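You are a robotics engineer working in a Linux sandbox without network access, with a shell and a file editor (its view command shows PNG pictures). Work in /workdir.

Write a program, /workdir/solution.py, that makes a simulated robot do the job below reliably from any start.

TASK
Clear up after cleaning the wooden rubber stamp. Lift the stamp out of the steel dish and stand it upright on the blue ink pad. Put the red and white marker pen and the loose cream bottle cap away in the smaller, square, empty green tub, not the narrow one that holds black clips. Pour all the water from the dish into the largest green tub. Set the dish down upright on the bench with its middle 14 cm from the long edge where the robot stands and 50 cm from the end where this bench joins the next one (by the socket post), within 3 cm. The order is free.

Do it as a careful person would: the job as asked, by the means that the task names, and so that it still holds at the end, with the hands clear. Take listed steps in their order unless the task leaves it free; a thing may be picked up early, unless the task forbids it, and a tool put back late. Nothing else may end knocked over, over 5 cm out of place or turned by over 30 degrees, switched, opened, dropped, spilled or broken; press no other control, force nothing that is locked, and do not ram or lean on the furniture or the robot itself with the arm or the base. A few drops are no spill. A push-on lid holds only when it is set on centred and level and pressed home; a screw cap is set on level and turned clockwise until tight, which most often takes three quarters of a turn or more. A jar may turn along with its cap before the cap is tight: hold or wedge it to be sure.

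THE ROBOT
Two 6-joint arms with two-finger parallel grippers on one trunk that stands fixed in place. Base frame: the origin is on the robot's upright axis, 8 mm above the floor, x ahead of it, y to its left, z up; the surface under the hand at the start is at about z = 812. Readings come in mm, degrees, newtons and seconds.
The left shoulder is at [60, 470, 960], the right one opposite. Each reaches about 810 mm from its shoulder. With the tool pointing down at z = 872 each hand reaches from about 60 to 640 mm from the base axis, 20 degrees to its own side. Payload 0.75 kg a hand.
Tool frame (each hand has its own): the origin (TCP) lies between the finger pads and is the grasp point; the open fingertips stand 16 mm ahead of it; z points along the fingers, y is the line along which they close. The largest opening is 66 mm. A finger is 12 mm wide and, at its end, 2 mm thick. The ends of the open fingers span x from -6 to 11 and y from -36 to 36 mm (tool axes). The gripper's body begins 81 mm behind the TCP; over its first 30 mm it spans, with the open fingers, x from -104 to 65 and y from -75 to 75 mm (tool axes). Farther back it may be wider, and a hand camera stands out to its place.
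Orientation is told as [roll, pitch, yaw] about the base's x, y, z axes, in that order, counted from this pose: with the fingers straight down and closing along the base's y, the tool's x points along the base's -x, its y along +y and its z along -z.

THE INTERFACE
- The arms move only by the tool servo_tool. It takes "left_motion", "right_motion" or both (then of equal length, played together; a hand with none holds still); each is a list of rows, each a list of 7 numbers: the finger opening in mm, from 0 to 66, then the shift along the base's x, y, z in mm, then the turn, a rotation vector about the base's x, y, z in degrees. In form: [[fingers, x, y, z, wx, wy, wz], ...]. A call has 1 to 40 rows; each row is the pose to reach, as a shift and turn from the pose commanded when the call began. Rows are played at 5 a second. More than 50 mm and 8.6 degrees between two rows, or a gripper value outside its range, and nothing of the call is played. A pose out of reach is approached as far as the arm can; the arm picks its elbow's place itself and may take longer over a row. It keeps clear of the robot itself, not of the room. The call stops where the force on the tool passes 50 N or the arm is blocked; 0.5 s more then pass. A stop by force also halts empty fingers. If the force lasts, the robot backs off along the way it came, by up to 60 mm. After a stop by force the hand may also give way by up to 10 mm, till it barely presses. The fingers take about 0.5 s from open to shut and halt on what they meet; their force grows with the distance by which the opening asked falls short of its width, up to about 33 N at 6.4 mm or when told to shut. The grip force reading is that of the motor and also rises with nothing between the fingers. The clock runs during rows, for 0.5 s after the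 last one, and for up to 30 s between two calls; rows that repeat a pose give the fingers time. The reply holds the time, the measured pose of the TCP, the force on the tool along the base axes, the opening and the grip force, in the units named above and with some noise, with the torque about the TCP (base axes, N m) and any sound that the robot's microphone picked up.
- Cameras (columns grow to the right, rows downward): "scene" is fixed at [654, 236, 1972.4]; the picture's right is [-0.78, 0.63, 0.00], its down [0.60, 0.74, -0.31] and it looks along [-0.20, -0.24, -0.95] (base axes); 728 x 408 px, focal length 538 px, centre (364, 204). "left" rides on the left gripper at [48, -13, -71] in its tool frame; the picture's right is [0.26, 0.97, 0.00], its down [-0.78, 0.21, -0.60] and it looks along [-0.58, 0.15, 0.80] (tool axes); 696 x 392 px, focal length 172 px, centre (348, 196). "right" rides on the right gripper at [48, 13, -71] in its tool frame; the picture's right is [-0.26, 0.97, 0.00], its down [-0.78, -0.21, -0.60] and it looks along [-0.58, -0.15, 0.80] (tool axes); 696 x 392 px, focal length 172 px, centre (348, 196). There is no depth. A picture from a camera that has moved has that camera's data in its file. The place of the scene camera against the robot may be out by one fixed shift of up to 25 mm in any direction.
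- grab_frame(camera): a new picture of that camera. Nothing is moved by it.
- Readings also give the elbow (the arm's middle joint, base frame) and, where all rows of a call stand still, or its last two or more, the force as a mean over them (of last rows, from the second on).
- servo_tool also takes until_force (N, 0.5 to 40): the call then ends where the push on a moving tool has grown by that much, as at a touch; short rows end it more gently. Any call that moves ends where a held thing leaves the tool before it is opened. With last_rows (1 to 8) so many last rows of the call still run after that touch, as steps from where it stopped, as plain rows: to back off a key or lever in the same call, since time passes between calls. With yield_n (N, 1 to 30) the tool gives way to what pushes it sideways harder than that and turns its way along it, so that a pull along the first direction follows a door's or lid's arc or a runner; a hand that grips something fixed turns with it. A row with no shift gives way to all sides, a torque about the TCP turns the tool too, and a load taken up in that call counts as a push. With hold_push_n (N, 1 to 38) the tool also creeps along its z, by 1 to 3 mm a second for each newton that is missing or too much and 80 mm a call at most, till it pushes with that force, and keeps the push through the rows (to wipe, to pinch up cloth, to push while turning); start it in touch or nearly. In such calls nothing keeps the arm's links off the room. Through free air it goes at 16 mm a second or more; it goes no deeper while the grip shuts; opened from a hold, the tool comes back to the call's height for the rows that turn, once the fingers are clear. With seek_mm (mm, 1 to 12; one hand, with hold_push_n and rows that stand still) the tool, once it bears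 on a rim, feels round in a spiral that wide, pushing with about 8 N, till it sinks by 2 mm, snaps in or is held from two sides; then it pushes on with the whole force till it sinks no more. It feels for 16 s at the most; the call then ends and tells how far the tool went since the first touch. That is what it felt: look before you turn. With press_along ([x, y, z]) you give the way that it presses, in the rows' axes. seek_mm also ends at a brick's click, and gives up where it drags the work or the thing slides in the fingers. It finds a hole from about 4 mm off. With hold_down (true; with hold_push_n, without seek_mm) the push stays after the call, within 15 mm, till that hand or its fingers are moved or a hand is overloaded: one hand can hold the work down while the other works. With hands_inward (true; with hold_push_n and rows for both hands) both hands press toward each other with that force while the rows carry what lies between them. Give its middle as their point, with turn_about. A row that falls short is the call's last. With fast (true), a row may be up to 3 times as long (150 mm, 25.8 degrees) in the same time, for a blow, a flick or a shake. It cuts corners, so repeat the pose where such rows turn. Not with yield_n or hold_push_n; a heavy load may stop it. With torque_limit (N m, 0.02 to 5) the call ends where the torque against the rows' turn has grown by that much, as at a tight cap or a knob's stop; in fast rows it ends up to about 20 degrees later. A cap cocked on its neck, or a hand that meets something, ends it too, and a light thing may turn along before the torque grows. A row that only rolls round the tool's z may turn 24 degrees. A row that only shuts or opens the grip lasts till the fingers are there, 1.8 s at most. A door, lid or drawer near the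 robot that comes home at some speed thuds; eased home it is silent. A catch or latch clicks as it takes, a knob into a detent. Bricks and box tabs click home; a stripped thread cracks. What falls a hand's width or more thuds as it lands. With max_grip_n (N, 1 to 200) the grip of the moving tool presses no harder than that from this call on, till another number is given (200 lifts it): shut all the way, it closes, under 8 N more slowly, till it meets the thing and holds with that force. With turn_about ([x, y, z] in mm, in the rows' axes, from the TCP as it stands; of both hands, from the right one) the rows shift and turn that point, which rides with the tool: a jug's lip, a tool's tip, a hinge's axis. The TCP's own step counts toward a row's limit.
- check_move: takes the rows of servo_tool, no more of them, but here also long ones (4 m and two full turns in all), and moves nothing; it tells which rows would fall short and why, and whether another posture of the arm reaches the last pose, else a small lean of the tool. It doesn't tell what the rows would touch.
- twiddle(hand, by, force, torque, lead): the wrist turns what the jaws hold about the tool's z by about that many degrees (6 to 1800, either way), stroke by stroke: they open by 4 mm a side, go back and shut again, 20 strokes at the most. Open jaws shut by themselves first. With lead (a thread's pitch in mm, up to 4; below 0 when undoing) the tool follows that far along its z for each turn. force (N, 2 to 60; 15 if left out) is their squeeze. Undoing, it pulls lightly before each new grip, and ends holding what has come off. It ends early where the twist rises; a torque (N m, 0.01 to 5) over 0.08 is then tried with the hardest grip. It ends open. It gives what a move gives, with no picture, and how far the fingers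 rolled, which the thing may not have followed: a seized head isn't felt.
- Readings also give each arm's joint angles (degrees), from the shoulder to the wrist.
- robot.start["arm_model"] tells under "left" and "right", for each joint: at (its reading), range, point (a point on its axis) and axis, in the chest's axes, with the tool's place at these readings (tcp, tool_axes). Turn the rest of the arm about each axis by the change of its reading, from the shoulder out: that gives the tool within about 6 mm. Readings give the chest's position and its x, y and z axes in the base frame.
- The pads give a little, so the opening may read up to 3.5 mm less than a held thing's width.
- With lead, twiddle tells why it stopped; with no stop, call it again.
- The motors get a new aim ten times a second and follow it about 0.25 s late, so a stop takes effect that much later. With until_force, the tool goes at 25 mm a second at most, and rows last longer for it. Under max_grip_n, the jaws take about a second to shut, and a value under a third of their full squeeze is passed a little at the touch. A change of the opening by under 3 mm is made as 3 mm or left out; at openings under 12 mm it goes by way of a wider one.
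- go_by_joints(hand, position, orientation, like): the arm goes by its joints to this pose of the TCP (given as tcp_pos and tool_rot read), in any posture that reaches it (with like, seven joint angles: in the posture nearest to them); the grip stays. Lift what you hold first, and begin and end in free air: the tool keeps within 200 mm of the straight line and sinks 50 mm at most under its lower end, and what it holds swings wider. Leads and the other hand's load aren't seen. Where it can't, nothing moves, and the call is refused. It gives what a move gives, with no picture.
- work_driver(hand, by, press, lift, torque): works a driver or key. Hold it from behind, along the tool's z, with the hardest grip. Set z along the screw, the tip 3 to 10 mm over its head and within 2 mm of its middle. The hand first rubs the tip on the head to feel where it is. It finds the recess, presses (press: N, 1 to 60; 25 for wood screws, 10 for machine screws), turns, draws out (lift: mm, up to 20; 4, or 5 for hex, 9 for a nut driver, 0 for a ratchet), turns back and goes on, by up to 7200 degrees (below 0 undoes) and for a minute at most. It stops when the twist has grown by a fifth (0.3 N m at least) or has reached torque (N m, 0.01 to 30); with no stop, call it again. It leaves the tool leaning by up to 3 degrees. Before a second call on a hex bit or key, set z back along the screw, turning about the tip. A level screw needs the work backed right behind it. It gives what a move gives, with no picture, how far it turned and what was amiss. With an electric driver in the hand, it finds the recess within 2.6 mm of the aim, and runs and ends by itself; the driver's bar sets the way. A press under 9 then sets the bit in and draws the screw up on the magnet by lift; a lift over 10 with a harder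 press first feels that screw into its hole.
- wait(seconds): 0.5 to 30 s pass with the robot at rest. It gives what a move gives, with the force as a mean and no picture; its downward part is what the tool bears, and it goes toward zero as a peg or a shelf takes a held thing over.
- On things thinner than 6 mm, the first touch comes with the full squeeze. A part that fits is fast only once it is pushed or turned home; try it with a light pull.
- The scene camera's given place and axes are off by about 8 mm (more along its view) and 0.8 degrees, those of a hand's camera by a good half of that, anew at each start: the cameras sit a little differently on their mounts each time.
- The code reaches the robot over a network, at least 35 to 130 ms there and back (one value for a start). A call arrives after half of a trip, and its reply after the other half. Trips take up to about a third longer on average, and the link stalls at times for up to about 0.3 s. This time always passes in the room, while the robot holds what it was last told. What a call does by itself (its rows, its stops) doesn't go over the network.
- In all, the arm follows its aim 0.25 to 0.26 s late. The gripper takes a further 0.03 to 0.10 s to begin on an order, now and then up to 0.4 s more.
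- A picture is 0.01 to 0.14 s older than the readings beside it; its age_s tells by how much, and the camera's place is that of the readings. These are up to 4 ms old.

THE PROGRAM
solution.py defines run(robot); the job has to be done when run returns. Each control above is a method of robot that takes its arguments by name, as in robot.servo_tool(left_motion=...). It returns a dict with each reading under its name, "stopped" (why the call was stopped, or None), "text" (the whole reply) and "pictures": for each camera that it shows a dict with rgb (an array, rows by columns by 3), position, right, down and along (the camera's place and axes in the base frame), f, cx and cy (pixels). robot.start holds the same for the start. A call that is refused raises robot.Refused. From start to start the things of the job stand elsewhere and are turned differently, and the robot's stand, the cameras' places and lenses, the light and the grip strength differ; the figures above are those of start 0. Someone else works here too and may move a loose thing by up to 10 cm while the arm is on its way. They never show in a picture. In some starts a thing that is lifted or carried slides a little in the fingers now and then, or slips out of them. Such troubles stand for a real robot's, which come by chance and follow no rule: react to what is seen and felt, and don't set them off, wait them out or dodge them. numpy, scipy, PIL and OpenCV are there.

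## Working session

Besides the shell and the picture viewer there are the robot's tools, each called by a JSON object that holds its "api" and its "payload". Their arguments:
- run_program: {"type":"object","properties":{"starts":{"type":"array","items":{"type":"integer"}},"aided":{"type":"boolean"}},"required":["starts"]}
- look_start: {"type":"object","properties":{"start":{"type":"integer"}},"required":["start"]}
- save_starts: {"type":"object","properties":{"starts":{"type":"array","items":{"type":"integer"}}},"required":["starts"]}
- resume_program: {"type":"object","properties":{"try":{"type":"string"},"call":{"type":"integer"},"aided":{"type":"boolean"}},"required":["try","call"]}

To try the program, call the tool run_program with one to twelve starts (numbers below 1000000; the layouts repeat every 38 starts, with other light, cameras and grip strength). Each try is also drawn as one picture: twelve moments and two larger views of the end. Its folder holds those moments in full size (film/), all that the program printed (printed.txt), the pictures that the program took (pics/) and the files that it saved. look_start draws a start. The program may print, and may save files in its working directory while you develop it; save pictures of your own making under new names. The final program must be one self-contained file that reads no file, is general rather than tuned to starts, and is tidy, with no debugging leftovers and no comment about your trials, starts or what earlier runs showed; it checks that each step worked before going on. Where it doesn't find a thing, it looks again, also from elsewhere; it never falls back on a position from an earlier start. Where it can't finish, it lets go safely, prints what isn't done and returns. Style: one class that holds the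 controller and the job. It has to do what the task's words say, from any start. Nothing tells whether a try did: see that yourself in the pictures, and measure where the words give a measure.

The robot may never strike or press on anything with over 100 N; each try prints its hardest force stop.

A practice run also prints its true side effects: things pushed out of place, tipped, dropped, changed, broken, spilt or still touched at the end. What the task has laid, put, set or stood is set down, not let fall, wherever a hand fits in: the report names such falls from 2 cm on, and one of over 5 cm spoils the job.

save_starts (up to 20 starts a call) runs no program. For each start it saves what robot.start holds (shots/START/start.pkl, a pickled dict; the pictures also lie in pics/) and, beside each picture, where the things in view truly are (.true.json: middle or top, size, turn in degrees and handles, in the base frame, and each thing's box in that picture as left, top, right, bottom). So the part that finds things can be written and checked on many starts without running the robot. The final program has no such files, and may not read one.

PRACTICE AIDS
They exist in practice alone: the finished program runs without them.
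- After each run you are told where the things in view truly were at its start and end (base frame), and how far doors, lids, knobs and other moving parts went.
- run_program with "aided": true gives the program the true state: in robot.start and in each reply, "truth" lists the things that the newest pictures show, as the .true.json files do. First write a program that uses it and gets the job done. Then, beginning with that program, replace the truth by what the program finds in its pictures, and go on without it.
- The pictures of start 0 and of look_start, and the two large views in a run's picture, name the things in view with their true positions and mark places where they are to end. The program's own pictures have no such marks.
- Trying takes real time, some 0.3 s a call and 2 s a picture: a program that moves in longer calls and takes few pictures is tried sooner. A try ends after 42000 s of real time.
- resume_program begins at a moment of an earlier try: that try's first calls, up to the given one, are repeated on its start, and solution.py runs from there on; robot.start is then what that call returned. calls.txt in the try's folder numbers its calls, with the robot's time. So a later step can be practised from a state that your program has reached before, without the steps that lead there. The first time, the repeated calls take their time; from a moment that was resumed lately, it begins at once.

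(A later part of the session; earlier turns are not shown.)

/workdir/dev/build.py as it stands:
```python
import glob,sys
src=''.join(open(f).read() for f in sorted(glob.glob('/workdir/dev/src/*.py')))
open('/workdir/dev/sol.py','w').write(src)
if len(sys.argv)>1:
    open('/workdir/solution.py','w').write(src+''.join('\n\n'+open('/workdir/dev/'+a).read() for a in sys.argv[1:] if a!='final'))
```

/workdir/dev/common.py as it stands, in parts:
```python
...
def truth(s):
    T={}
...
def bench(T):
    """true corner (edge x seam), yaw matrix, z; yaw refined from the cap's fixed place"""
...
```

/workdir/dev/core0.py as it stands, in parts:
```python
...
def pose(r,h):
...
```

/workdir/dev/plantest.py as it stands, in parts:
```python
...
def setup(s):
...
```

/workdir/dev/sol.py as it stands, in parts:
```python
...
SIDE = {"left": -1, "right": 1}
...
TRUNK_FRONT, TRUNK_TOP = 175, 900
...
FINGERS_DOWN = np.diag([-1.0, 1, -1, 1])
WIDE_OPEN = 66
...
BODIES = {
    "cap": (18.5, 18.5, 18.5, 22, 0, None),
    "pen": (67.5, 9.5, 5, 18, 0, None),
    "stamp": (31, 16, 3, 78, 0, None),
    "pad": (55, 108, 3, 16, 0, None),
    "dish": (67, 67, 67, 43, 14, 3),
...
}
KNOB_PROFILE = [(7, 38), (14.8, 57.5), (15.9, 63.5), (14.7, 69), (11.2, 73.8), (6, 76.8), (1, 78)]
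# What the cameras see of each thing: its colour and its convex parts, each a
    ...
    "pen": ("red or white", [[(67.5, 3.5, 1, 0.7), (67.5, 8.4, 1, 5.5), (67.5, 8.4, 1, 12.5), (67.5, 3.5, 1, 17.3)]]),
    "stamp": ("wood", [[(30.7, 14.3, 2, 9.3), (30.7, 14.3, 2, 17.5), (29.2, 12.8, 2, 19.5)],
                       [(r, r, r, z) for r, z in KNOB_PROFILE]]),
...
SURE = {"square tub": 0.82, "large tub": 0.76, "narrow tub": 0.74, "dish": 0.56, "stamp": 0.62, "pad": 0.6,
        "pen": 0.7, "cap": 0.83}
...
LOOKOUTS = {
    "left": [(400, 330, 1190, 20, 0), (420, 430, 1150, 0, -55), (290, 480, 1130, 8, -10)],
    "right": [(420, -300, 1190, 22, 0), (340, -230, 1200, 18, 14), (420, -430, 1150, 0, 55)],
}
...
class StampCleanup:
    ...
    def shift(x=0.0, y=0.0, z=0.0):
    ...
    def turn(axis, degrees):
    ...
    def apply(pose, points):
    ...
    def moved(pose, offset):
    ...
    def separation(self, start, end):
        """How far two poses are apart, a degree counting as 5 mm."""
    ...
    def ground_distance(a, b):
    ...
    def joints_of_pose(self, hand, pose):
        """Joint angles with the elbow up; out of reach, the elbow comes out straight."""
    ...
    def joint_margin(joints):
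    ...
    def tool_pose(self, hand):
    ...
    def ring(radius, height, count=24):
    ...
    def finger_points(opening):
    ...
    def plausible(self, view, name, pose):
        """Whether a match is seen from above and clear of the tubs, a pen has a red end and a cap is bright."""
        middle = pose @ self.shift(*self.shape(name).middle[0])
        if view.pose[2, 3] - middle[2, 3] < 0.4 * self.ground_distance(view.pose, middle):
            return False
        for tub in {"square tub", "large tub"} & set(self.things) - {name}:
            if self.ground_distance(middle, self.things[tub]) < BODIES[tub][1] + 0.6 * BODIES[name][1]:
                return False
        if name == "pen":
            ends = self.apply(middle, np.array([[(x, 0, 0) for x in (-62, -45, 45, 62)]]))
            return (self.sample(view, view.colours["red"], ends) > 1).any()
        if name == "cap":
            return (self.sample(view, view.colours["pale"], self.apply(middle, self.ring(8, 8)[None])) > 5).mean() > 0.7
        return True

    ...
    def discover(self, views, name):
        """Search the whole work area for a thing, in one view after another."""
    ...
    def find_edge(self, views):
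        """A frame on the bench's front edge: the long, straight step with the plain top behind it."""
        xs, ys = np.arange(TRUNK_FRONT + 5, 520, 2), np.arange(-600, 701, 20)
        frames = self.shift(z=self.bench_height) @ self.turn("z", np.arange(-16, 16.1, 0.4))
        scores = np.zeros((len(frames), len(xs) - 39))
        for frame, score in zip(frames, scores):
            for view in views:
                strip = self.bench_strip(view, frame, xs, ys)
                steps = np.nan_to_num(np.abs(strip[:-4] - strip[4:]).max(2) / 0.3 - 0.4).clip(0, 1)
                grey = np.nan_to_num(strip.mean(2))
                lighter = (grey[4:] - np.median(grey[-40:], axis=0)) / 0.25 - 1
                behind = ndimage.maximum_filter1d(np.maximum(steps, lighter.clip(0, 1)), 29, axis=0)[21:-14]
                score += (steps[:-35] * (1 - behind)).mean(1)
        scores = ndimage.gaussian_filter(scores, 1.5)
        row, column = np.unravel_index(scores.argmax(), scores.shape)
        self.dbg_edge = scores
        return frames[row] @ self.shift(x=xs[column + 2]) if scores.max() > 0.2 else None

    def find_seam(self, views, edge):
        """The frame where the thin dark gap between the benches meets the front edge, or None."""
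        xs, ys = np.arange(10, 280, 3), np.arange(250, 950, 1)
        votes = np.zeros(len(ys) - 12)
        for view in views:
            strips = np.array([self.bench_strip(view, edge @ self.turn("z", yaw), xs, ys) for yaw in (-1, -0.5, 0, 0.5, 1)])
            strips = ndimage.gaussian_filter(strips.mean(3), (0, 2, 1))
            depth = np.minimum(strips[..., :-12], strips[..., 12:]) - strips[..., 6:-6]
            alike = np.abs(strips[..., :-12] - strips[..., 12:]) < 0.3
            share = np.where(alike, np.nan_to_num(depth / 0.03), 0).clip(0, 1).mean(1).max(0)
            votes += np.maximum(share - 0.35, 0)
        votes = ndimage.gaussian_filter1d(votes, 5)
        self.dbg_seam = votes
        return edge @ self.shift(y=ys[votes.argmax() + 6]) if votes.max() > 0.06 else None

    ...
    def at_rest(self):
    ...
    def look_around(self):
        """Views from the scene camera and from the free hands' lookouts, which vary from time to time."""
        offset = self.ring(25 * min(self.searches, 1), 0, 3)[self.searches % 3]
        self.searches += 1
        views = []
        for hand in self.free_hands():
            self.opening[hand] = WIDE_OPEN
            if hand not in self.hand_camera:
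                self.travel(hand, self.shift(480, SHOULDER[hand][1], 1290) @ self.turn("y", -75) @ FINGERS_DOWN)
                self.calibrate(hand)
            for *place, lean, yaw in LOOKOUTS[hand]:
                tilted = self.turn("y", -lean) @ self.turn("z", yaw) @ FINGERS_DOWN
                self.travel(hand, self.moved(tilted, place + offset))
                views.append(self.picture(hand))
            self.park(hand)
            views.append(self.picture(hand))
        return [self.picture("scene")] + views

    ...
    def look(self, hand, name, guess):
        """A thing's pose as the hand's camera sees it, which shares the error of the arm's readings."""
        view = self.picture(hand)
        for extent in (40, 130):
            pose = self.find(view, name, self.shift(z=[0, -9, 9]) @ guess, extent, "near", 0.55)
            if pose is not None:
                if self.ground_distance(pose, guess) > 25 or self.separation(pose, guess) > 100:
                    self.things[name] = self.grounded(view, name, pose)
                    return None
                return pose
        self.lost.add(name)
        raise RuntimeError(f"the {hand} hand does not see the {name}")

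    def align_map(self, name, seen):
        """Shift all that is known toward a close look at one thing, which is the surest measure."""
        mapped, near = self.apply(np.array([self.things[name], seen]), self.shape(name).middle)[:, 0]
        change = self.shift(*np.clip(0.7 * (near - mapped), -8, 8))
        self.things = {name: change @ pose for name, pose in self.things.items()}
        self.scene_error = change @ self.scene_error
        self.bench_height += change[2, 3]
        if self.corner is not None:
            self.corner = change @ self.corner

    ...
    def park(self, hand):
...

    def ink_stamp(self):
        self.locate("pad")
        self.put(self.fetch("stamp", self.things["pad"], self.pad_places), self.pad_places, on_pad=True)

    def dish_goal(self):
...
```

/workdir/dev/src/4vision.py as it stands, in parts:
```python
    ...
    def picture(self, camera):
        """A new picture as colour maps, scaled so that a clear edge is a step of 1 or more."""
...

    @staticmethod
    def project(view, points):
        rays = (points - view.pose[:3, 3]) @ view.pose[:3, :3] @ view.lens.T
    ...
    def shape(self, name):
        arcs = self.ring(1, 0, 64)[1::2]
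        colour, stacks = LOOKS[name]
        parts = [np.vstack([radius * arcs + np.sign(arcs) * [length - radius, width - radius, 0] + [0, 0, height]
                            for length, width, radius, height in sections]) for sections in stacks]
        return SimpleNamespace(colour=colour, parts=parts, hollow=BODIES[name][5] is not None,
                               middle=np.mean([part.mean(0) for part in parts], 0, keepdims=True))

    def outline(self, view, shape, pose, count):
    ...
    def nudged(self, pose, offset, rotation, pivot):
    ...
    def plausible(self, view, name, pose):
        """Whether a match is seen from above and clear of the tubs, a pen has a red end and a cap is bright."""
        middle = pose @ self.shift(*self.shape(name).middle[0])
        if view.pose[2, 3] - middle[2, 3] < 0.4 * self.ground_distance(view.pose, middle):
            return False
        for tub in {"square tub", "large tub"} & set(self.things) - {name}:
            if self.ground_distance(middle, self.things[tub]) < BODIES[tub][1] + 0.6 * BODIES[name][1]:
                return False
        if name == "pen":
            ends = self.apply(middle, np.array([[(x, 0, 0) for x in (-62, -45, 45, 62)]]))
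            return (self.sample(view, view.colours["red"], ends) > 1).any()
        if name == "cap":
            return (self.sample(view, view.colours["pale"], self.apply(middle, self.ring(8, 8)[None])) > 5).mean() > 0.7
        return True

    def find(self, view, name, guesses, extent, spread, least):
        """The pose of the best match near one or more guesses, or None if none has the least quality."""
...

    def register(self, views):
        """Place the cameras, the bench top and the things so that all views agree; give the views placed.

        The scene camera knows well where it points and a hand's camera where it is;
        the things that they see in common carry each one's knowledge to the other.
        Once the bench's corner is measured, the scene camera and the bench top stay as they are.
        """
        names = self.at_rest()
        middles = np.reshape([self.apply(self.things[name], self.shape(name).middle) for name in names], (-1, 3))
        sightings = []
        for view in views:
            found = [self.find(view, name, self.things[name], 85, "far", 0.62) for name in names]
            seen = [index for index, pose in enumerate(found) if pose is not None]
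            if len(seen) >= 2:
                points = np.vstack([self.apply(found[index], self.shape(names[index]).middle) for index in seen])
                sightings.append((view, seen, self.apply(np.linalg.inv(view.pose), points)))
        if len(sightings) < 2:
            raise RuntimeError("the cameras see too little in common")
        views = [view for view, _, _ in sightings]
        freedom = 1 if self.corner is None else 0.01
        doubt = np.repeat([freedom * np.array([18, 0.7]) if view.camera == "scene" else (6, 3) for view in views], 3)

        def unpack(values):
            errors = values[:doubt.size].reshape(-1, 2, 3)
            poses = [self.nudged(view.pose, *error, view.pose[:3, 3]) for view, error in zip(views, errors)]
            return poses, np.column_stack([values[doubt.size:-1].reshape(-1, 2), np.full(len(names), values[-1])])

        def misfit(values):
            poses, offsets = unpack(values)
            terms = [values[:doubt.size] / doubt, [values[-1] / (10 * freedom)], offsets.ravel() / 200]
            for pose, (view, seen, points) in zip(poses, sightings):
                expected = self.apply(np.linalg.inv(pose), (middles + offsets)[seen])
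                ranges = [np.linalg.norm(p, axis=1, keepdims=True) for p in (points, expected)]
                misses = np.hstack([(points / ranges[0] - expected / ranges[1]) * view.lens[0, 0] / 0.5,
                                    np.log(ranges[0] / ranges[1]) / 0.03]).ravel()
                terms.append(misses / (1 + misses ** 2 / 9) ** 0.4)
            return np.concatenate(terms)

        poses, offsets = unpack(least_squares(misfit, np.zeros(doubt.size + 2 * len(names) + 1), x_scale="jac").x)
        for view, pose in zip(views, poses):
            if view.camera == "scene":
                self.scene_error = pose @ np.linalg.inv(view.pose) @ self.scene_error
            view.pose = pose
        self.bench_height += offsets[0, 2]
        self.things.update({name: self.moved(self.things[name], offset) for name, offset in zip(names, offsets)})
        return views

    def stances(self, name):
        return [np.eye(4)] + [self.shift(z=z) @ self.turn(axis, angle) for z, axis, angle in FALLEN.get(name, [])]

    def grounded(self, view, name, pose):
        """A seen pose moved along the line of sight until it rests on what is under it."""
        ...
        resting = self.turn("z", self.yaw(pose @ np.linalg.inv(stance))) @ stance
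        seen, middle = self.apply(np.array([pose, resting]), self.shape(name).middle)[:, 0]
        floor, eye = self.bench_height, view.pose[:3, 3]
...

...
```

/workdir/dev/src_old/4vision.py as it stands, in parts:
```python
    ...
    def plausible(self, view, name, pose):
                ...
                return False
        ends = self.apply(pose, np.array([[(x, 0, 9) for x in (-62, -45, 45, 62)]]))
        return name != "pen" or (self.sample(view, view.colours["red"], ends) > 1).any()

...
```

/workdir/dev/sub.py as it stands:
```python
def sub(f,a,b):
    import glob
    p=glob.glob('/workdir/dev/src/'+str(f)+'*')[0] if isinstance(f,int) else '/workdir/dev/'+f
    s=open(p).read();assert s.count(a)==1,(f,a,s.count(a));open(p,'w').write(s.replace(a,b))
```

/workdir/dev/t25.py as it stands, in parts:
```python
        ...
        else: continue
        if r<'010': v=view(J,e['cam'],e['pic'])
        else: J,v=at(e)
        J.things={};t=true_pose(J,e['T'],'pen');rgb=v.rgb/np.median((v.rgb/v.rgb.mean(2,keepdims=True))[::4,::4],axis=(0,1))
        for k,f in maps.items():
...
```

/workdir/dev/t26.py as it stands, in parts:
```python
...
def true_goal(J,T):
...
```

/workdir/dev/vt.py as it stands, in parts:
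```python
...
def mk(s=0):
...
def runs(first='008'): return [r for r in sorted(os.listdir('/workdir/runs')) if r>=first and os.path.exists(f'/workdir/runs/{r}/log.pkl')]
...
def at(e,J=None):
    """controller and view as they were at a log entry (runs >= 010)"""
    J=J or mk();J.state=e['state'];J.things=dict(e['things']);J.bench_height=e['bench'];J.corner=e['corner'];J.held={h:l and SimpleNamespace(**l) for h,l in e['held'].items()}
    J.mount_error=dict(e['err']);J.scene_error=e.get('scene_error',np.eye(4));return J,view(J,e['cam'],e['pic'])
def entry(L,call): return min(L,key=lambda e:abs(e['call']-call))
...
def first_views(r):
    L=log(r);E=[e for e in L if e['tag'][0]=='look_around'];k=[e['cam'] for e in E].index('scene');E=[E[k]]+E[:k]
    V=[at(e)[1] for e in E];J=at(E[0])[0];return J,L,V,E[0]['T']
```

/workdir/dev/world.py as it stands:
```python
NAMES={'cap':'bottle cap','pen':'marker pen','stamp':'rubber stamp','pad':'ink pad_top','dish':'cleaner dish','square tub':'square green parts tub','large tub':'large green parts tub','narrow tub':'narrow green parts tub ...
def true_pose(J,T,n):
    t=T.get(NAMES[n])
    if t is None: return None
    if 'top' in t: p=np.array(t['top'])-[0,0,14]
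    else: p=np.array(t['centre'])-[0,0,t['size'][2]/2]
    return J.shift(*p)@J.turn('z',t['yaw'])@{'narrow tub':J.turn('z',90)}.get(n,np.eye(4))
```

```bash
cd /workdir/dev && python3 - <<'EOF'
from sub import sub
s=open('src/4vision.py').read();a=s.index('        names = self.at_rest()\n');b=s.index('    def stances(')
s=s[:a]+'''        names = self.at_rest()
        sightings = [self.sightings(view, names) for view in views]
        views = [view for view, seen in zip(views, sightings) if len(seen) > 1]
        sightings = [seen for seen in sightings if len(seen) > 1]
        if len(views) < 2:
            raise RuntimeError("the cameras see too little in common")
        which_view = [index for index, seen in enumerate(sightings) for _ in seen]
        which_thing = [names.index(name) for seen in sightings for name in seen]
        eyes = np.array([view.pose[:3, 3] for view in views])[which_view]
        focal = np.array([view.lens[0, :1] for view in views])[which_view]
        rays = np.array([point for seen in sightings for point in seen.values()]) - eyes
        middles = np.array([self.middle(name, self.things[name]) for name in names])
        freedom = 1 if self.corner is None else 0.01
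        doubt = np.repeat([freedom * np.array([15, 0.6]) if view.camera == "scene" else (6, 3) for view in views], 3)

        def unpack(values):
            offsets = np.column_stack([values[doubt.size:-1].reshape(-1, 2), np.full(len(names), values[-1])])
            return values[:doubt.size].reshape(-1, 2, 3), offsets

        def misfit(values, pixels):
            errors, offsets = unpack(values)
            pairs = np.array([Rotation.from_rotvec(errors[which_view, 1], degrees=True).apply(rays),
                              (middles + offsets)[which_thing] - eyes - errors[which_view, 0]])
            ranges = np.linalg.norm(pairs, axis=2, keepdims=True)
            misses = np.hstack([np.subtract(*pairs / ranges) * focal / pixels, np.log(ranges[0] / ranges[1]) / 0.025])
            misses /= (1 + (misses ** 2).sum(1, keepdims=True) / 9) ** 0.4
            return np.r_[values[:doubt.size] / doubt, values[-1] / (10 * freedom), offsets.ravel() / 200, misses.ravel()]

        values = np.zeros(doubt.size + 2 * len(names) + 1)
        for pixels in (3, 0.6):
            values = least_squares(misfit, values, args=(pixels,), x_scale="jac").x
        errors, offsets = unpack(values)
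        for view, error in zip(views, errors):
            change = self.nudged(np.eye(4), *error, view.pose[:3, 3])
            view.pose = change @ view.pose
            if view.camera == "scene":
                self.scene_error = change @ self.scene_error
        self.bench_height += offsets[0, 2]
        self.things.update({name: self.moved(self.things[name], offset) for name, offset in zip(names, offsets)})
        return views

'''+s[b:];open('src/4vision.py','w').write(s)
sub(4,'''    def register(self''','''    def sightings(self, view, names):
        """The middles of those things that a view from afar shows clearly."""
        poses = {name: self.find(view, name, self.things[name], 85, "far", 0.68) for name in names}
        return {name: self.middle(name, pose) for name, pose in poses.items() if pose is not None}

    def register(self''')
sub(4,'''        return SimpleNamespace(colour=colour, parts=parts, hollow=BODIES[name][5] is not None,
                               middle=np.mean([part.mean(0) for part in parts], 0, keepdims=True))
''','''        return SimpleNamespace(colour=colour, parts=parts, hollow=BODIES[name][5] is not None)

    def middle(self, name, pose):
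        """The middle of what the cameras see of a thing."""
        return np.mean([self.apply(pose, part).mean(0) for part in self.shape(name).parts], 0)
''')
sub(4,'middle = pose @ self.shift(*self.shape(name).middle[0])','middle = self.shift(*self.middle(name, pose))')
sub(4,'seen, middle = self.apply(np.array([pose, resting]), self.shape(name).middle)[:, 0]','seen, middle = self.middle(name, pose), self.middle(name, resting)')
sub(5,'''        mapped, near = self.apply(np.array([self.things[name], seen]), self.shape(name).middle)[:, 0]
        change = self.shift(*np.clip(0.7 * (near - mapped), -8, 8))
''','''        change = self.shift(*0.7 * np.clip(self.middle(name, seen) - self.middle(name, self.things[name]), -18, 18))
''')
sub(5,'if self.ground_distance(pose, guess) > 25 or self.separation(pose, guess) > 100:','if self.ground_distance(pose, guess) > 35 or self.separation(pose, guess) > 100:')
sub(5,'''                views.append(self.picture(hand))
            self.park(hand)
            views.append(self.picture(hand))
''','''                views.append(self.picture_past_fingers(hand))
            self.park(hand)
            views.append(self.picture_past_fingers(hand))
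''')
sub(4,'''    @staticmethod
    def project(''','''    def picture_past_fingers(self, hand):
        """A picture from a hand with its open fingers blanked out."""
        view = self.picture(hand)
        fingers = np.zeros(view.rgb.shape[:2], np.uint8)
        for points in np.split(self.apply(self.tool_pose(hand), self.finger_points(WIDE_OPEN)), 2):
            cv2.fillConvexPoly(fingers, cv2.convexHull(self.project(view, points).astype(np.int32)), 1)
        view.rgb[ndimage.maximum_filter(fingers, 35) > 0] = np.nan
        return view

    @staticmethod
    def project(''')
sub(0,'''    "left": [(400, 330, 1190, 20, 0), (420, 430, 1150, 0, -55), (290, 480, 1130, 8, -10)],
    "right": [(420, -300, 1190, 22, 0), (340, -230, 1200, 18, 14), (420, -430, 1150, 0, 55)],''','''    "left": [(400, 330, 1190, 20, -5), (290, 220, 1200, 16, -15), (290, 480, 1130, 8, -10)],
    "right": [(400, -330, 1190, 20, 5), (290, -220, 1200, 16, 15)],''')
sub(0,'[(7, 38), (14.8, 57.5), (15.9, 63.5), (14.7, 69), (11.2, 73.8), (6, 76.8), (1, 78)]','[(6.8, 38), (14.4, 57.5), (15.4, 63.5), (14.3, 69), (10.9, 73.8), (5.8, 76.8), (1, 78)]')
sub(0,'[(30.7, 14.3, 2, 9.3), (30.7, 14.3, 2, 17.5), (29.2, 12.8, 2, 19.5)]','[(29.8, 13.9, 2, 9.3), (29.8, 13.9, 2, 17.5), (28.3, 12.4, 2, 19.5)]')
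EOF
python3 build.py world.py aided.py; python3 t26.py 011; cat > t31.py <<'EOF'
from plantest import *
J=setup(0)
for h in SIDE:
    for o in np.vstack([J.ring(0,0,1),J.ring(25,0,3)]):
        print(h,[round(J.joint_margin(J.joints_of_pose(h,J.moved(J.turn('y',-l)@J.turn('z',w)@FINGERS_DOWN,p+o)))) for *p,l,w in LOOKOUTS[h]],end='')
for r in runs('010'):
    o=[]
    for e in log(r):
        if e['tag'][0]=='look' and 'ink_stamp' in e['tag']:
            J,v=at(e);t=true_pose(J,e['T'],'stamp');p=J.find(v,'stamp',t,30,'near',0);o.append('%.2f%s'%(J.quality,(J.middle('stamp',p)-J.middle('stamp',t)).round().astype(int)))
    print(r,*o)
EOF
python3 t31.py
```

```text
011_start39 goal [-4.  3. -5.] rel [-3.  1.] edge 1.40/0.54 seam 0.38/0.01 sq1 la7 na8 di1 st2 pa1 ca2 13s
011_start50 goal [-8.  4. -3.] rel [-2.  6.] edge 0.93/0.46 seam 0.60/0.05 sq6 la3 na3 di6 st5 pa5 ca6 13s
011_start51 goal [ 4. -2. -1.] rel [-0.  2.] edge 0.71/0.42 seam 0.84/0.03 sq4 la11 di5 st5 pa2 ca5 na11 14s
011_start52 goal [-0.  6. -5.] rel [0. 3.] edge 0.74/0.53 seam 0.63/0.00 sq2 la9 na11 di2 st2 pa1 ca3 11s
011_start63 goal [ 4. -3.  4.] rel [ 2. -3.] edge 1.20/0.63 seam 0.86/0.01 sq2 la8 di4 st3 pa5 pe4 ca3 na7 11s
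011_start65 goal [10. -7.  2.] rel [3. 1.] edge 0.38/0.26 seam 0.31/0.00 sq13 la12 di11 st11 pa12 ca11 12s
left [25, 13, 22]left [24, 14, 24]left [25, 14, 22]left [24, 12, 22]right [25, 13]right [24, 14]right [24, 12]right [25, 14]010_start39 0.78[ 3 -1  0] 0.83[ 2  0 -1] 0.79[ 4 -1  5]
010_start49 0.85[-1 -2 -2] 0.85[ 1 -2 -2] 0.82[0 1 0]
011_start39 0.75[ 3 -2  0] 0.83[ 3  0 -1] 0.70[ 5 -4  4]
011_start50 0.89[-1  8  1] 0.86[0 7 1] 0.88[-5  7  1] 0.76[ 1  3 -3] 0.77[ 0  3 -3] 0.60[-6  7 -6]
011_start51 0.81[1 1 2] 0.73[ 1  0 -1] 0.72[ 0  1 -1] 0.74[-2 -5 -2]
011_start52 0.82[ 5 -5 -9] 0.82[ 6 -4 -7] 0.87[ 9 -5  5]
011_start63 0.83[ 3 -1  0] 0.80[ 4 -1 -2] 0.74[0 0 0]
011_start65 0.75[-1  2  6] 0.75[0 0 5] 0.75[ 3 12  6]
```

```bash
cd /workdir/dev && python3 - <<'EOF'
from sub import sub
sub(4,'ends = self.apply(middle, np.array([[(x, 0, 0) for x','ends = self.apply(pose, np.array([[(x, 0, 9) for x')
sub('vt.py',"return J,view(J,e['cam'],e['pic'])","""v=view(J,e['cam'],e['pic'])
    if 'look_around' in e['tag'][:2] and e['cam']!='scene' and e['tag'][0]!='calibrate': v=J.picture_past_fingers(e['cam']);v.raw=e['pic']['rgb']
    return J,v""")
sub('vt.py',"E=[e for e in L if e['tag'][0]=='look_around']","E=[e for e in L if e['tag'][0] in('look_around','picture_past_fingers')]")
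EOF
python3 build.py world.py aided.py; python3 t26.py 011
```

```text
011_start39 goal [-2.  2. -5.] rel [-2.  0.] edge 1.18/0.54 seam 0.38/0.01 sq1 la7 na8 di1 st2 pa1 pe3 ca2 9s
011_start50 goal [-8.  6. -3.] rel [-3.  7.] edge 0.77/0.44 seam 0.27/0.06 sq5 la2 na5 di5 st4 pa5 pe4 ca5 10s
011_start51 goal [ 4.  0. -2.] rel [0. 1.] edge 0.53/0.33 seam 1.23/0.03 sq2 la9 di4 st3 pa2 pe0 ca4 na18 12s
011_start52 goal [-0.  5. -4.] rel [0. 2.] edge 0.52/0.28 seam 0.34/0.00 sq2 la9 na11 di3 st2 pa2 pe4 ca3 10s
011_start63 goal [ 4. -2.  4.] rel [ 2. -2.] edge 0.82/0.38 seam 0.54/0.00 sq2 la8 di4 st3 pa5 pe4 ca3 na7 11s
011_start65 goal [ 9. -4.  2.] rel [3. 1.] edge 0.42/0.22 seam 0.28/0.00 sq10 la10 di9 st9 pa9 pe9 ca8 12s
```

```bash
cd /workdir/dev && cat > t32.py <<'EOF'
from t26 import *
for s in map(int,sys.argv[1:]):
    J=mk(s);T=truth(s);P=J.state['pictures'];V=[view(J,'scene',P['scene'])]
    for h in SIDE: J.robot.pic=P[h];V.append(J.picture_past_fingers(h))
    for n in SURE: J.discover(V[:1],n)
    miss=[n for n in SURE if n not in J.things and n!='narrow tub']+['WRONG '+n for n in J.things if NAMES[n] in T and J.ground_distance(J.things[n],true_pose(J,T,n))>50]
    try: W=J.register(V)
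    except RuntimeError: W=V[:1]
    E=J.find_edge(W);d=J.dbg_edge.max(0);k=d.argmax();J.corner=None if E is None else J.find_seam(W,E);d2=d*(abs(np.arange(len(d))-k)>10)
    o='none'
    if J.corner is not None: e=J.dbg_seam;j=e.argmax();o='%s seam %.2f/%.2f'%((J.dish_goal()[:3,3]-true_goal(J,T)-(J.things['cap']-true_pose(J,T,'cap'))[:3,3])[:2].round(),e[j],e[abs(np.arange(len(e))-j)>20].max())
    print(s,''.join(v.camera[0] for v in W),miss,'edge %.2f/%.2f@%d'%(d[k],d2.max(),2*(d2.argmax()-k)),o)
EOF
(python3 t32.py $(seq 0 18) > ../tmp/o1 2>&1 &  python3 t32.py $(seq 19 37) > ../tmp/o2 2>&1; wait); cat ../tmp/o1 ../tmp/o2
```

```text
0 slr ['large tub'] edge 0.46/0.22@-92 [ 1. -6.] seam 0.34/0.00
1 slr ['large tub'] edge 0.35/0.29@-134 none
2 slr [] edge 0.65/0.16@22 [-1.  6.] seam 0.15/0.00
3 slr [] edge 0.41/0.23@-86 [-1.  2.] seam 0.61/0.00
4 slr [] edge 0.61/0.22@-128 [ 0. -9.] seam 0.08/0.00
5 sl [] edge 0.30/0.14@-70 [3. 0.] seam 0.35/0.01
6 slr ['WRONG narrow tub'] edge 0.48/0.19@22 [0. 3.] seam 0.36/0.02
7 slr [] edge 0.43/0.17@-22 [ 2. -5.] seam 0.15/0.00
8 slr [] edge 0.46/0.27@52 [0. 4.] seam 0.26/0.02
9 sr [] edge 0.45/0.18@-76 [1. 6.] seam 0.29/0.00
10 sr [] edge 0.43/0.16@22 [1. 1.] seam 0.25/0.05
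11 slr [] edge 0.47/0.19@-22 [-1.  1.] seam 0.37/0.00
12 slr [] edge 0.55/0.16@-22 none
13 slr [] edge 0.49/0.16@-60 [-0.  0.] seam 0.62/0.00
14 slr [] edge 0.39/0.20@22 [-2.  5.] seam 0.31/0.02
15 slr [] edge 0.42/0.18@22 [-2.  2.] seam 0.23/0.00
16 slr [] edge 0.44/0.21@22 [ 2. -3.] seam 0.39/0.00
17 sl [] edge 0.25/0.11@180 [ 1. -8.] seam 0.13/0.00
18 slr [] edge 0.45/0.32@-90 [-1.  0.] seam 0.16/0.00
19 sr [] edge 0.48/0.16@22 [-0.  9.] seam 0.33/0.00
20 slr [] edge 0.54/0.22@48 [-0.  4.] seam 0.36/0.00
21 slr [] edge 0.43/0.19@56 [ 1. -4.] seam 0.20/0.01
22 slr [] edge 0.44/0.21@170 [0. 2.] seam 0.20/0.00
23 slr [] edge 0.34/0.18@50 [3. 2.] seam 0.63/0.02
24 slr [] edge 0.50/0.26@132 [ 1. -2.] seam 0.16/0.00
25 slr [] edge 0.45/0.33@-102 [ 2. -2.] seam 0.29/0.01
26 slr [] edge 0.47/0.16@22 [-2.  2.] seam 0.44/0.01
27 slr [] edge 0.41/0.17@24 [-4.  2.] seam 0.49/0.01
28 slr [] edge 0.48/0.20@30 [0. 5.] seam 0.60/0.01
29 slr [] edge 0.39/0.18@42 [-0. -3.] seam 0.32/0.02
30 slr [] edge 0.52/0.23@22 [-2. -2.] seam 0.18/0.00
31 slr [] edge 0.54/0.23@-82 [ 3. -1.] seam 0.12/0.00
32 slr [] edge 0.62/0.20@22 [-5.  3.] seam 0.64/0.01
33 slr [] edge 0.57/0.20@-40 [2. 7.] seam 0.35/0.00
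34 slr [] edge 0.40/0.18@22 [1. 8.] seam 0.45/0.01
35 slr [] edge 0.43/0.17@70 [-4.  0.] seam 0.07/0.00
36 sr [] edge 0.44/0.17@22 [2. 4.] seam 0.30/0.00
37 sl [] edge 0.50/0.14@162 [-0. -0.] seam 0.27/0.00
```

```bash
cd /workdir/dev && python3 - <<'EOF'
from sub import sub
from common import *
X=[]
for s in range(38):
    o,R,z=bench(truth(s));X.append((o[0]-o[1]*R[0,1]/R[1,1],np.degrees(np.arctan2(R[1,0],R[0,0])),o[1]))
print(np.min(X,0),np.max(X,0))
sub(4,'np.arange(TRUNK_FRONT + 5, 520, 2)','np.arange(TRUNK_FRONT + 30, 520, 2)')
sub(4,'votes.max() > 0.06','votes.max() > 0.12')
EOF
python3 build.py world.py aided.py; python3 t32.py 1 18 25 6
```

```text
[225.87974634  -6.55950171 463.90289346] [333.87821482   6.34019175 656.60428864]
1 slr ['large tub'] edge 0.34/0.19@22 none
18 slr [] edge 0.45/0.20@22 [-0.  0.] seam 0.16/0.00
25 slr [] edge 0.46/0.32@-100 [ 1. -2.] seam 0.29/0.01
6 slr ['WRONG narrow tub'] edge 0.48/0.19@22 [-1.  3.] seam 0.37/0.02
```

{"api": "run_program", "payload": {"starts": [65,88,53,54,55,56], "aided": true}}

```text
start 65: the program ran to its end; ended at 207 s after 150 calls; force stops 0; side effects: none; picture: runs/012_start65/film.png
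truly, at the start (base frame, mm): rubber stamp middle [509.0, -26.0, 863.0], turned 87.0 degrees; ink pad top [316.0, -280.0, 834.0], turned 162.0 degrees; marker pen middle [323.0, -162.0, 829.0], turned -44.0 degrees; square green parts tub middle [655.0, -266.0, 905.0], turned 66.0 degrees; bottle cap middle [374.0, 63.0, 831.0], turned 87.0 degrees; cleaner dish middle [509.0, -26.0, 842.0], turned 87.0 degrees; large green parts tub middle [527.0, 272.0, 915.0], turned -77.0 degrees; black packing bench top [743.0, -461.0, 820.0], turned 87.0 degrees; sealer plug middle [403.0, 662.0, 920.0], turned 87.0 degrees; ink pad middle [305.0, -315.0, 828.0], turned 162.0 degrees; spring clip middle [502.0, -550.0, 828.0], turned 24.0 degrees; spring clip middle [500.0, -567.0, 829.0], turned 25.0 degrees; spring clip middle [495.0, -595.0, 828.0], turned -24.0 degrees; spring clip middle [520.0, -571.0, 833.0], turned 69.0 degrees; spring clip middle [526.0, -557.0, 826.0], turned 74.0 degrees; spring clip middle [518.0, -603.0, 829.0], turned -30.0 degrees
truly, at the end (base frame, mm): rubber stamp middle [315.0, -274.0, 873.0], turned 161.0 degrees; ink pad top [316.0, -280.0, 834.0], turned 162.0 degrees; marker pen middle [668.0, -269.0, 834.0], turned -103.0 degrees; square green parts tub middle [655.0, -266.0, 905.0], turned 66.0 degrees; bottle cap middle [626.0, -235.0, 835.0], turned 54.0 degrees; cleaner dish middle [392.0, 55.0, 842.0], turned 99.0 degrees; large green parts tub middle [527.0, 272.0, 915.0], turned -77.0 degrees; black packing bench top [743.0, -461.0, 820.0], turned 87.0 degrees; sealer plug middle [403.0, 662.0, 920.0], turned 87.0 degrees; ink pad middle [305.0, -315.0, 828.0], turned 162.0 degrees; spring clip middle [502.0, -550.0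, 828.0], turned 24.0 degrees; spring clip middle [500.0, -567.0, 829.0], turned 25.0 degrees; spring clip middle [495.0, -595.0, 828.0], turned -24.0 degrees; spring clip middle [520.0, -571.0, 833.0], turned 69.0 degrees; spring clip middle [526.0, -557.0, 826.0], turned 74.0 degrees; spring clip middle [518.0, -603.0, 829.0], turned -30.0 degrees
truly, parts that move: spring clip turns from 0 (shut) to 140 (open) degrees: -0 at the start, -0 to -0 on the way, -0 at the end; spring clip turns from 0 (shut) to 140 (open) degrees: -0 at the start, -0 to -0 on the way, -0 at the end; spring clip turns from 0 (shut) to 140 (open) degrees: -0 at the start, -0 to -0 on the way, -0 at the end; spring clip turns from 0 (shut) to 140 (open) degrees: -0 at the start, -0 to -0 on the way, -0 at the end; spring clip turns from 0 (shut) to 140 (open) degrees: -0 at the start, -0 to -0 on the way, -0 at the end; spring clip turns from 0 (shut) to 140 (open) degrees: -0 at the start, -0 to -0 on the way, -0 at the end; spring clip turns from 0 (shut) to 140 (open) degrees: -0 at the start, -0 to -0 on the way, -0 at the end
22.4 #19 goal [398.  53. 823.] [ 3. -8.  3.] edge 0.44/0.21 seam 0.39/0.03
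94.8 #67 MOVED marker pen [ 644. -262.  832.] -> [ 668. -269.  834.] 90
205.5 #150 dish [-2. -6.  0.] stamp [ 3 -5 14] 0 pen [  3 -13   5] cap [17 39  4] 71 pics

start 88: the program ran to its end; ended at 365 s after 297 calls; force stops 0; side effects: stamp is still touched; picture: runs/012_start88/film.png
truly, at the start (base frame, mm): rubber stamp middle [562.0, 61.0, 870.0], turned 93.0 degrees; ink pad top [524.0, -292.0, 841.0], turned 66.0 degrees; marker pen middle [462.0, -37.0, 837.0], turned -93.0 degrees; square green parts tub middle [758.0, -228.0, 912.0], turned 120.0 degrees; bottle cap middle [418.0, 133.0, 838.0], turned 93.0 degrees; cleaner dish middle [563.0, 61.0, 849.0], turned 93.0 degrees; large green parts tub middle [491.0, 382.0, 922.0], turned -21.0 degrees; black packing bench top [847.0, -343.0, 827.0], turned 93.0 degrees; sealer plug middle [375.0, 731.0, 927.0], turned 93.0 degrees; ink pad middle [491.0, -278.0, 835.0], turned 66.0 degrees; narrow green parts tub middle [629.0, 625.0, 912.0], turned 93.0 degrees
truly, at the end (base frame, mm): rubber stamp middle [559.0, 49.0, 937.0], turned 90.0 degrees; ink pad top [524.0, -292.0, 841.0], turned 66.0 degrees; marker pen middle [753.0, -235.0, 841.0], turned -90.0 degrees; square green parts tub middle [758.0, -228.0, 912.0], turned 120.0 degrees; bottle cap middle [786.0, -226.0, 842.0], turned -12.0 degrees; cleaner dish middle [563.0, 61.0, 849.0], turned 93.0 degrees; large green parts tub middle [491.0, 382.0, 922.0], turned -21.0 degrees; spring clip middle [844.0, 253.0, 887.0], turned to -0.0 degrees (shut 0.0, open 140.0); sealer plug middle [375.0, 731.0, 927.0], turned 93.0 degrees; ink pad middle [491.0, -278.0, 835.0], turned 66.0 degrees; spring clip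 middle [839.0, 289.0, 923.0], turned to -0.0 degrees (shut 0.0, open 140.0); spring clip middle [853.0, 243.0, 840.0], turned to -0.0 degrees (shut 0.0, open 140.0); clear poly bag middle [902.0, 274.0, 904.0]; clear poly bag middle [909.0, 250.0, 869.0]; round panel light middle [948.0, 36.0, 845.0], turned 105.0 degrees; bagged panel light middle [917.0, 255.0, 881.0], turned -179.0 degrees
truly, parts that move: spring clip turns from 0 (shut) to 140 (open) degrees: -0 at the start, -0 to -0 on the way, -0 at the end; spring clip turns from 0 (shut) to 140 (open) degrees: -0 at the start, -0 to -0 on the way, -0 at the end; spring clip turns from 0 (shut) to 140 (open) degrees: -0 at the start, -0 to -0 on the way, -0 at the end; spring clip turns from 0 (shut) to 140 (open) degrees: -0 at the start, -0 to -0 on the way, -0 at the end; spring clip turns from 0 (shut) to 140 (open) degrees: -0 at the start, -0 to -0 on the way, -0 at the end
 stand the stamp on the ink pad: the pad is not under the stamp
298.8 #245 recover True the pad is not under the stamp [65.9, 27.4]
While trying to stand the stamp on the ink pad: the pad is not under the stamp
313.9 #256 recover False the pad is not under the stamp [65.9, 27.4]
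While clearing the right hand: the place for the stamp is out of reach
While trying to pour the water into the large tub: the stamp is still in the dish
318.7 #257 recover True the stamp is still in the dish [65.9, 27.4]
While trying to pour the water into the large tub: the stamp is still in the dish
319.9 #258 recover False the stamp is still in the dish [65.9, 27.4]
While clearing the right hand: the place for the stamp is out of reach
While trying to set the dish down at its place: the dish is not empty yet
321.3 #259 recover True the dish is not empty yet [65.9, 27.4]
While trying to set the dish down at its place: the dish is not empty yet
322.6 #260 recover False the dish is not empty yet [65.9, 27.4]
While clearing the right hand: the place for the stamp is out of reach
While clearing the right hand: the place for the stamp is out of reach
While trying to stand the stamp on the ink pad: the pad is not under the stamp
337.6 #277 recover True the pad is not under the stamp [65.9, 27.4]
While trying to stand the stamp on the ink pad: the pad is not under the stamp
352.6 #288 recover False the pad is not under the stamp [65.9, 27.4]
While clearing the right hand: the place for the stamp is out of reach
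While trying to pour the water into the large tub: the stamp is still in the dish
357.4 #289 recover True the stamp is still in the dish [65.9, 27.4]
While trying to pour the water into the large tub: the stamp is still in the dish
358.6 #290 recover False the stamp is still in the dish [65.9, 27.4]
While clearing the right hand: the place for the stamp is out of reach
While trying to set the dish down at its place: the dish is not empty yet
359.8 #291 recover True the dish is not empty yet [65.9, 27.4]
While trying to set the dish down at its place: the dish is not empty yet
361.1 #292 recover False the dish is not empty yet [65.9, 27.4]
While clearing the right hand: the place for the stamp is out of reach
While clearing the right hand: the place for the stamp is out of reach
Not done: stand the stamp on the ink pad; pour the water into the large tub; set the dish down at its place
363.7 #297 dish [125. -73.   0.] stamp [326 107  71] 0 pen [-4  8  5] cap [-12 -25   4] 150 pics

start 53: the program ran to its end; ended at 198 s after 150 calls; force stops 0; side effects: none; picture: runs/012_start53/film.png
truly, at the start (base frame, mm): rubber stamp middle [499.0, 23.0, 855.0], turned 86.0 degrees; ink pad top [309.0, -294.0, 826.0], turned -137.0 degrees; marker pen middle [337.0, -105.0, 821.0], turned 116.0 degrees; square green parts tub middle [614.0, -276.0, 897.0], turned 154.0 degrees; bottle cap middle [365.0, 112.0, 823.0], turned 86.0 degrees; cleaner dish middle [499.0, 23.0, 833.0], turned 86.0 degrees; large green parts tub middle [558.0, 368.0, 907.0], turned -174.0 degrees; black packing bench top [730.0, -414.0, 812.0], turned 86.0 degrees; sealer plug middle [399.0, 711.0, 912.0], turned 86.0 degrees; ink pad middle [333.0, -320.0, 820.0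], turned -137.0 degrees; spring clip middle [487.0, -518.0, 821.0], turned 25.0 degrees; spring clip middle [489.0, -501.0, 819.0], turned 23.0 degrees; spring clip middle [481.0, -546.0, 820.0], turned -25.0 degrees; spring clip middle [507.0, -523.0, 824.0], turned 69.0 degrees; spring clip middle [504.0, -554.0, 820.0], turned -30.0 degrees; spring clip middle [513.0, -509.0, 818.0], turned 74.0 degrees
truly, at the end (base frame, mm): rubber stamp middle [312.0, -294.0, 865.0], turned 44.0 degrees; ink pad top [309.0, -294.0, 826.0], turned -137.0 degrees; marker pen middle [603.0, -281.0, 824.0], turned -158.0 degrees; square green parts tub middle [614.0, -276.0, 897.0], turned 154.0 degrees; bottle cap middle [650.0, -315.0, 827.0], turned 13.0 degrees; cleaner dish middle [383.0, 109.0, 833.0], turned 105.0 degrees; large green parts tub middle [558.0, 368.0, 907.0], turned -174.0 degrees; black packing bench top [730.0, -414.0, 812.0], turned 86.0 degrees; ink pad middle [333.0, -320.0, 820.0], turned -137.0 degrees; spring clip middle [487.0, -518.0, 821.0], turned 25.0 degrees; spring clip middle [489.0, -501.0, 819.0], turned 23.0 degrees; spring clip middle [481.0, -546.0, 820.0], turned -25.0 degrees; spring clip middle [507.0, -523.0, 824.0], turned 69.0 degrees; spring clip middle [504.0, -554.0, 820.0], turned -30.0 degrees; spring clip middle [513.0, -509.0, 818.0], turned 74.0 degrees; spring clip middle [494.0, -574.0, 820.0], turned 174.0 degrees
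truly, parts that move: spring clip turns from 0 (shut) to 140 (open) degrees: -0 at the start, -0 to -0 on the way, -0 at the end; spring clip turns from 0 (shut) to 140 (open) degrees: -0 at the start, -0 to -0 on the way, -0 at the end; spring clip turns from 0 (shut) to 140 (open) degrees: -0 at the start, -0 to -0 on the way, -0 at the end; spring clip turns from 0 (shut) to 140 (open) degrees: -0 at the start, -0 to -0 on the way, -0 at the end; spring clip turns from 0 (shut) to 140 (open) degrees: -0 at the start, -0 to -0 on the way, -0 at the end
22.3 #19 goal [386. 109. 816.] [ 2. -2.  4.] edge 0.55/0.35 seam 0.58/0.03
196.4 #150 dish [-2. -2. -0.] stamp [-2  2 14] 0 pen [8 9 3] cap [-49  19   4] 73 pics

start 54: the program ran to its end; ended at 219 s after 151 calls; force stops 0; side effects: none; picture: runs/012_start54/film.png
truly, at the start (base frame, mm): rubber stamp middle [527.0, 18.0, 864.0], turned 92.0 degrees; ink pad top [467.0, -208.0, 835.0], turned 49.0 degrees; marker pen middle [328.0, -10.0, 830.0], turned -131.0 degrees; square green parts tub middle [650.0, -276.0, 906.0], turned -110.0 degrees; bottle cap middle [384.0, 93.0, 832.0], turned 92.0 degrees; cleaner dish middle [527.0, 18.0, 843.0], turned 92.0 degrees; large green parts tub middle [542.0, 351.0, 916.0], turned -78.0 degrees; black packing bench top [803.0, -392.0, 821.0], turned 92.0 degrees; sealer plug middle [353.0, 692.0, 921.0], turned 92.0 degrees; narrow green parts tub middle [605.0, 580.0, 906.0], turned 92.0 degrees; spring clip middle [573.0, -504.0, 829.0], turned 29.0 degrees; spring clip middle [573.0, -521.0, 830.0], turned 31.0 degrees; spring clip middle [570.0, -550.0, 829.0], turned -18.0 degrees; spring clip middle [593.0, -523.0, 834.0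], turned 75.0 degrees; spring clip middle [598.0, -509.0, 827.0], turned 80.0 degrees; spring clip middle [594.0, -555.0, 830.0], turned -24.0 degrees
truly, at the end (base frame, mm): rubber stamp middle [474.0, -211.0, 874.0], turned 50.0 degrees; ink pad top [467.0, -208.0, 835.0], turned 49.0 degrees; marker pen middle [624.0, -268.0, 834.0], turned -136.0 degrees; square green parts tub middle [650.0, -276.0, 906.0], turned -110.0 degrees; bottle cap middle [664.0, -258.0, 844.0], turned -170.0 degrees; cleaner dish middle [403.0, 89.0, 843.0], turned 99.0 degrees; large green parts tub middle [542.0, 351.0, 916.0], turned -78.0 degrees; black packing bench top [803.0, -392.0, 821.0], turned 92.0 degrees; sealer plug middle [353.0, 692.0, 921.0], turned 92.0 degrees; spring clip middle [573.0, -504.0, 829.0], turned 29.0 degrees; spring clip middle [573.0, -521.0, 830.0], turned 31.0 degrees; spring clip middle [570.0, -550.0, 829.0], turned -18.0 degrees; spring clip middle [593.0, -523.0, 834.0], turned 75.0 degrees
truly, parts that move: spring clip turns from 0 (shut) to 140 (open) degrees: -0 at the start, -0 to -0 on the way, -0 at the end; spring clip turns from 0 (shut) to 140 (open) degrees: -0 at the start, -0 to -0 on the way, -0 at the end; spring clip turns from 0 (shut) to 140 (open) degrees: -0 at the start, -0 to -0 on the way, -0 at the end; spring clip turns from 0 (shut) to 140 (open) degrees: -0 at the start, -0 to -0 on the way, -0 at the end; spring clip turns from 0 (shut) to 140 (open) degrees: -0 at the start, -0 to -0 on the way, -0 at the end; spring clip turns from 0 (shut) to 140 (open) degrees: -0 at the start, -0 to -0 on the way, -0 at the end
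23.5 #19 goal [406.  93. 824.] [ 2. -0.  3.] edge 1.09/0.37 seam 0.33/0.00
217.0 #151 dish [-1. -4.  0.] stamp [ 2 -7 14] 0 pen [  1 -27   4] cap [-22   7  12] 71 pics

start 55: the program ran to its end; ended at 195 s after 152 calls; force stops 0; side effects: none; picture: runs/012_start55/film.png
truly, at the start (base frame, mm): rubber stamp middle [525.0, 45.0, 854.0], turned 95.0 degrees; ink pad top [494.0, -301.0, 825.0], turned 12.0 degrees; marker pen middle [301.0, -28.0, 820.0], turned -56.0 degrees; square green parts tub middle [683.0, -186.0, 896.0], turned -133.0 degrees; bottle cap middle [379.0, 112.0, 822.0], turned 95.0 degrees; cleaner dish middle [525.0, 45.0, 832.0], turned 95.0 degrees; large green parts tub middle [471.0, 351.0, 906.0], turned -116.0 degrees; black packing bench top [819.0, -352.0, 811.0], turned 95.0 degrees; sealer plug middle [321.0, 710.0, 911.0], turned 95.0 degrees; narrow green parts tub middle [578.0, 610.0, 896.0], turned 95.0 degrees; ink pad middle [487.0, -266.0, 819.0], turned 12.0 degrees; spring clip middle [541.0, 631.0, 818.0], turned 91.0 degrees; spring clip middle [595.0, -492.0, 820.0], turned 34.0 degrees; spring clip middle [594.0, -475.0, 818.0], turned 32.0 degrees; spring clip middle [594.0, -521.0, 819.0], turned -16.0 degrees
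truly, at the end (base frame, mm): rubber stamp middle [498.0, -303.0, 864.0], turned 10.0 degrees; ink pad top [494.0, -301.0, 825.0], turned 12.0 degrees; marker pen middle [697.0, -179.0, 823.0], turned -89.0 degrees; square green parts tub middle [683.0, -186.0, 896.0], turned -133.0 degrees; bottle cap middle [644.0, -172.0, 826.0], turned -45.0 degrees; cleaner dish middle [400.0, 112.0, 832.0], turned 107.0 degrees; large green parts tub middle [471.0, 351.0, 906.0], turned -116.0 degrees; black packing bench top [819.0, -352.0, 811.0], turned 95.0 degrees; sealer plug middle [321.0, 710.0, 911.0], turned 95.0 degrees; narrow green parts tub middle [578.0, 610.0, 896.0], turned 95.0 degrees; ink pad middle [487.0, -266.0, 819.0], turned 12.0 degrees; spring clip middle [541.0, 631.0, 818.0], turned 91.0 degrees
truly, parts that move: spring clip turns from 0 (shut) to 140 (open) degrees: -0 at the start, -0 to -0 on the way, -0 at the end; spring clip turns from 0 (shut) to 140 (open) degrees: -0 at the start, -0 to -0 on the way, -0 at the end; spring clip turns from 0 (shut) to 140 (open) degrees: -0 at the start, -0 to -0 on the way, -0 at the end; spring clip turns from 0 (shut) to 140 (open) degrees: -0 at the start, -0 to -0 on the way, -0 at the end; spring clip turns from 0 (shut) to 140 (open) degrees: -0 at the start, -0 to -0 on the way, -0 at the end; spring clip turns from 0 (shut) to 140 (open) degrees: -0 at the start, -0 to -0 on the way, -0 at the end; spring clip turns from 0 (shut) to 140 (open) degrees: -0 at the start, -0 to -0 on the way, -0 at the end
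22.1 #19 goal [401. 109. 815.] [ 2. -6.  4.] edge 0.72/0.39 seam 0.33/0.00
193.5 #152 dish [ 2. -2. -0.] stamp [ 3 -3 14] 0 pen [-15   5   3] cap [ 16 -38   4] 72 pics

start 56: the program ran to its end; ended at 260 s after 206 calls; force stops 0; side effects: none; picture: runs/012_start56/film.png
truly, at the start (base frame, mm): rubber stamp middle [545.0, 15.0, 871.0], turned 90.0 degrees; ink pad top [465.0, -240.0, 842.0], turned 152.0 degrees; marker pen middle [328.0, -89.0, 837.0], turned -74.0 degrees; square green parts tub middle [651.0, -185.0, 913.0], turned 95.0 degrees; bottle cap middle [405.0, 94.0, 839.0], turned 90.0 degrees; cleaner dish middle [545.0, 15.0, 849.0], turned 90.0 degrees; large green parts tub middle [549.0, 343.0, 923.0], turned -157.0 degrees; black packing bench top [807.0, -405.0, 828.0], turned 90.0 degrees; sealer plug middle [395.0, 694.0, 928.0], turned 90.0 degrees; ink pad middle [449.0, -272.0, 836.0], turned 152.0 degrees; spring clip middle [573.0, -509.0, 835.0], turned 27.0 degrees; spring clip middle [572.0, -526.0, 837.0], turned 29.0 degrees; spring clip middle [569.0, -554.0, 836.0], turned -20.0 degrees; spring clip middle [593.0, -529.0, 840.0], turned 73.0 degrees; spring clip middle [598.0, -515.0, 834.0], turned 78.0 degrees; spring clip middle [592.0, -561.0, 836.0], turned -26.0 degrees
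truly, at the end (base frame, mm): rubber stamp middle [469.0, -234.0, 881.0], turned 153.0 degrees; ink pad top [465.0, -240.0, 842.0], turned 152.0 degrees; marker pen middle [683.0, -178.0, 842.0], turned 117.0 degrees; square green parts tub middle [651.0, -185.0, 913.0], turned 95.0 degrees; bottle cap middle [627.0, -177.0, 843.0], turned 118.0 degrees; cleaner dish middle [420.0, 100.0, 849.0], turned 121.0 degrees; large green parts tub middle [549.0, 343.0, 923.0], turned -157.0 degrees; black packing bench top [807.0, -405.0, 828.0], turned 90.0 degrees; sealer plug middle [395.0, 694.0, 928.0], turned 90.0 degrees; ink pad middle [449.0, -272.0, 836.0], turned 152.0 degrees; spring clip middle [573.0, -509.0, 835.0], turned 27.0 degrees; spring clip middle [572.0, -526.0, 837.0], turned 29.0 degrees; spring clip middle [569.0, -554.0, 836.0], turned -20.0 degrees; spring clip middle [593.0, -529.0, 840.0], turned 73.0 degrees; narrow green parts tub middle [643.0, 574.0, 913.0], turned 90.0 degrees; spring clip middle [598.0, -515.0, 834.0], turned 78.0 degrees
truly, parts that move: spring clip turns from 0 (shut) to 140 (open) degrees: -0 at the start, -0 to -0 on the way, -0 at the end; spring clip turns from 0 (shut) to 140 (open) degrees: -0 at the start, -0 to -0 on the way, -0 at the end; spring clip turns from 0 (shut) to 140 (open) degrees: -0 at the start, -0 to -0 on the way, -0 at the end; spring clip turns from 0 (shut) to 140 (open) degrees: -0 at the start, -0 to -0 on the way, -0 at the end; spring clip turns from 0 (shut) to 140 (open) degrees: -0 at the start, -0 to -0 on the way, -0 at the end; spring clip turns from 0 (shut) to 140 (open) degrees: -0 at the start, -0 to -0 on the way, -0 at the end; spring clip turns from 0 (shut) to 140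 (open) degrees: -0 at the start, -0 to -0 on the way, -0 at the end
22.3 #19 goal [427.  98. 824.] [ 2.  4. -4.] edge 0.80/0.33 seam 0.63/0.02
While trying to stand the stamp on the ink pad: the pad is not under the stamp
122.4 #93 recover True the pad is not under the stamp [66.0, 28.0]
While trying to stand the stamp on the ink pad: the pad is not under the stamp
135.5 #103 recover False the pad is not under the stamp [66.0, 27.8]
While trying to pour the water into the large tub: the stamp is still in the dish
153.8 #117 recover True the stamp is still in the dish [66.0, 49.8]
While trying to set the dish down at its place: the dish is not empty yet
153.8 #117 recover True the dish is not empty yet [66.0, 49.8]
259.2 #206 dish [-5.  6. -0.] stamp [-1 -7 14] 0 pen [  4 -32   5] cap [10 23  4] 102 pics
```

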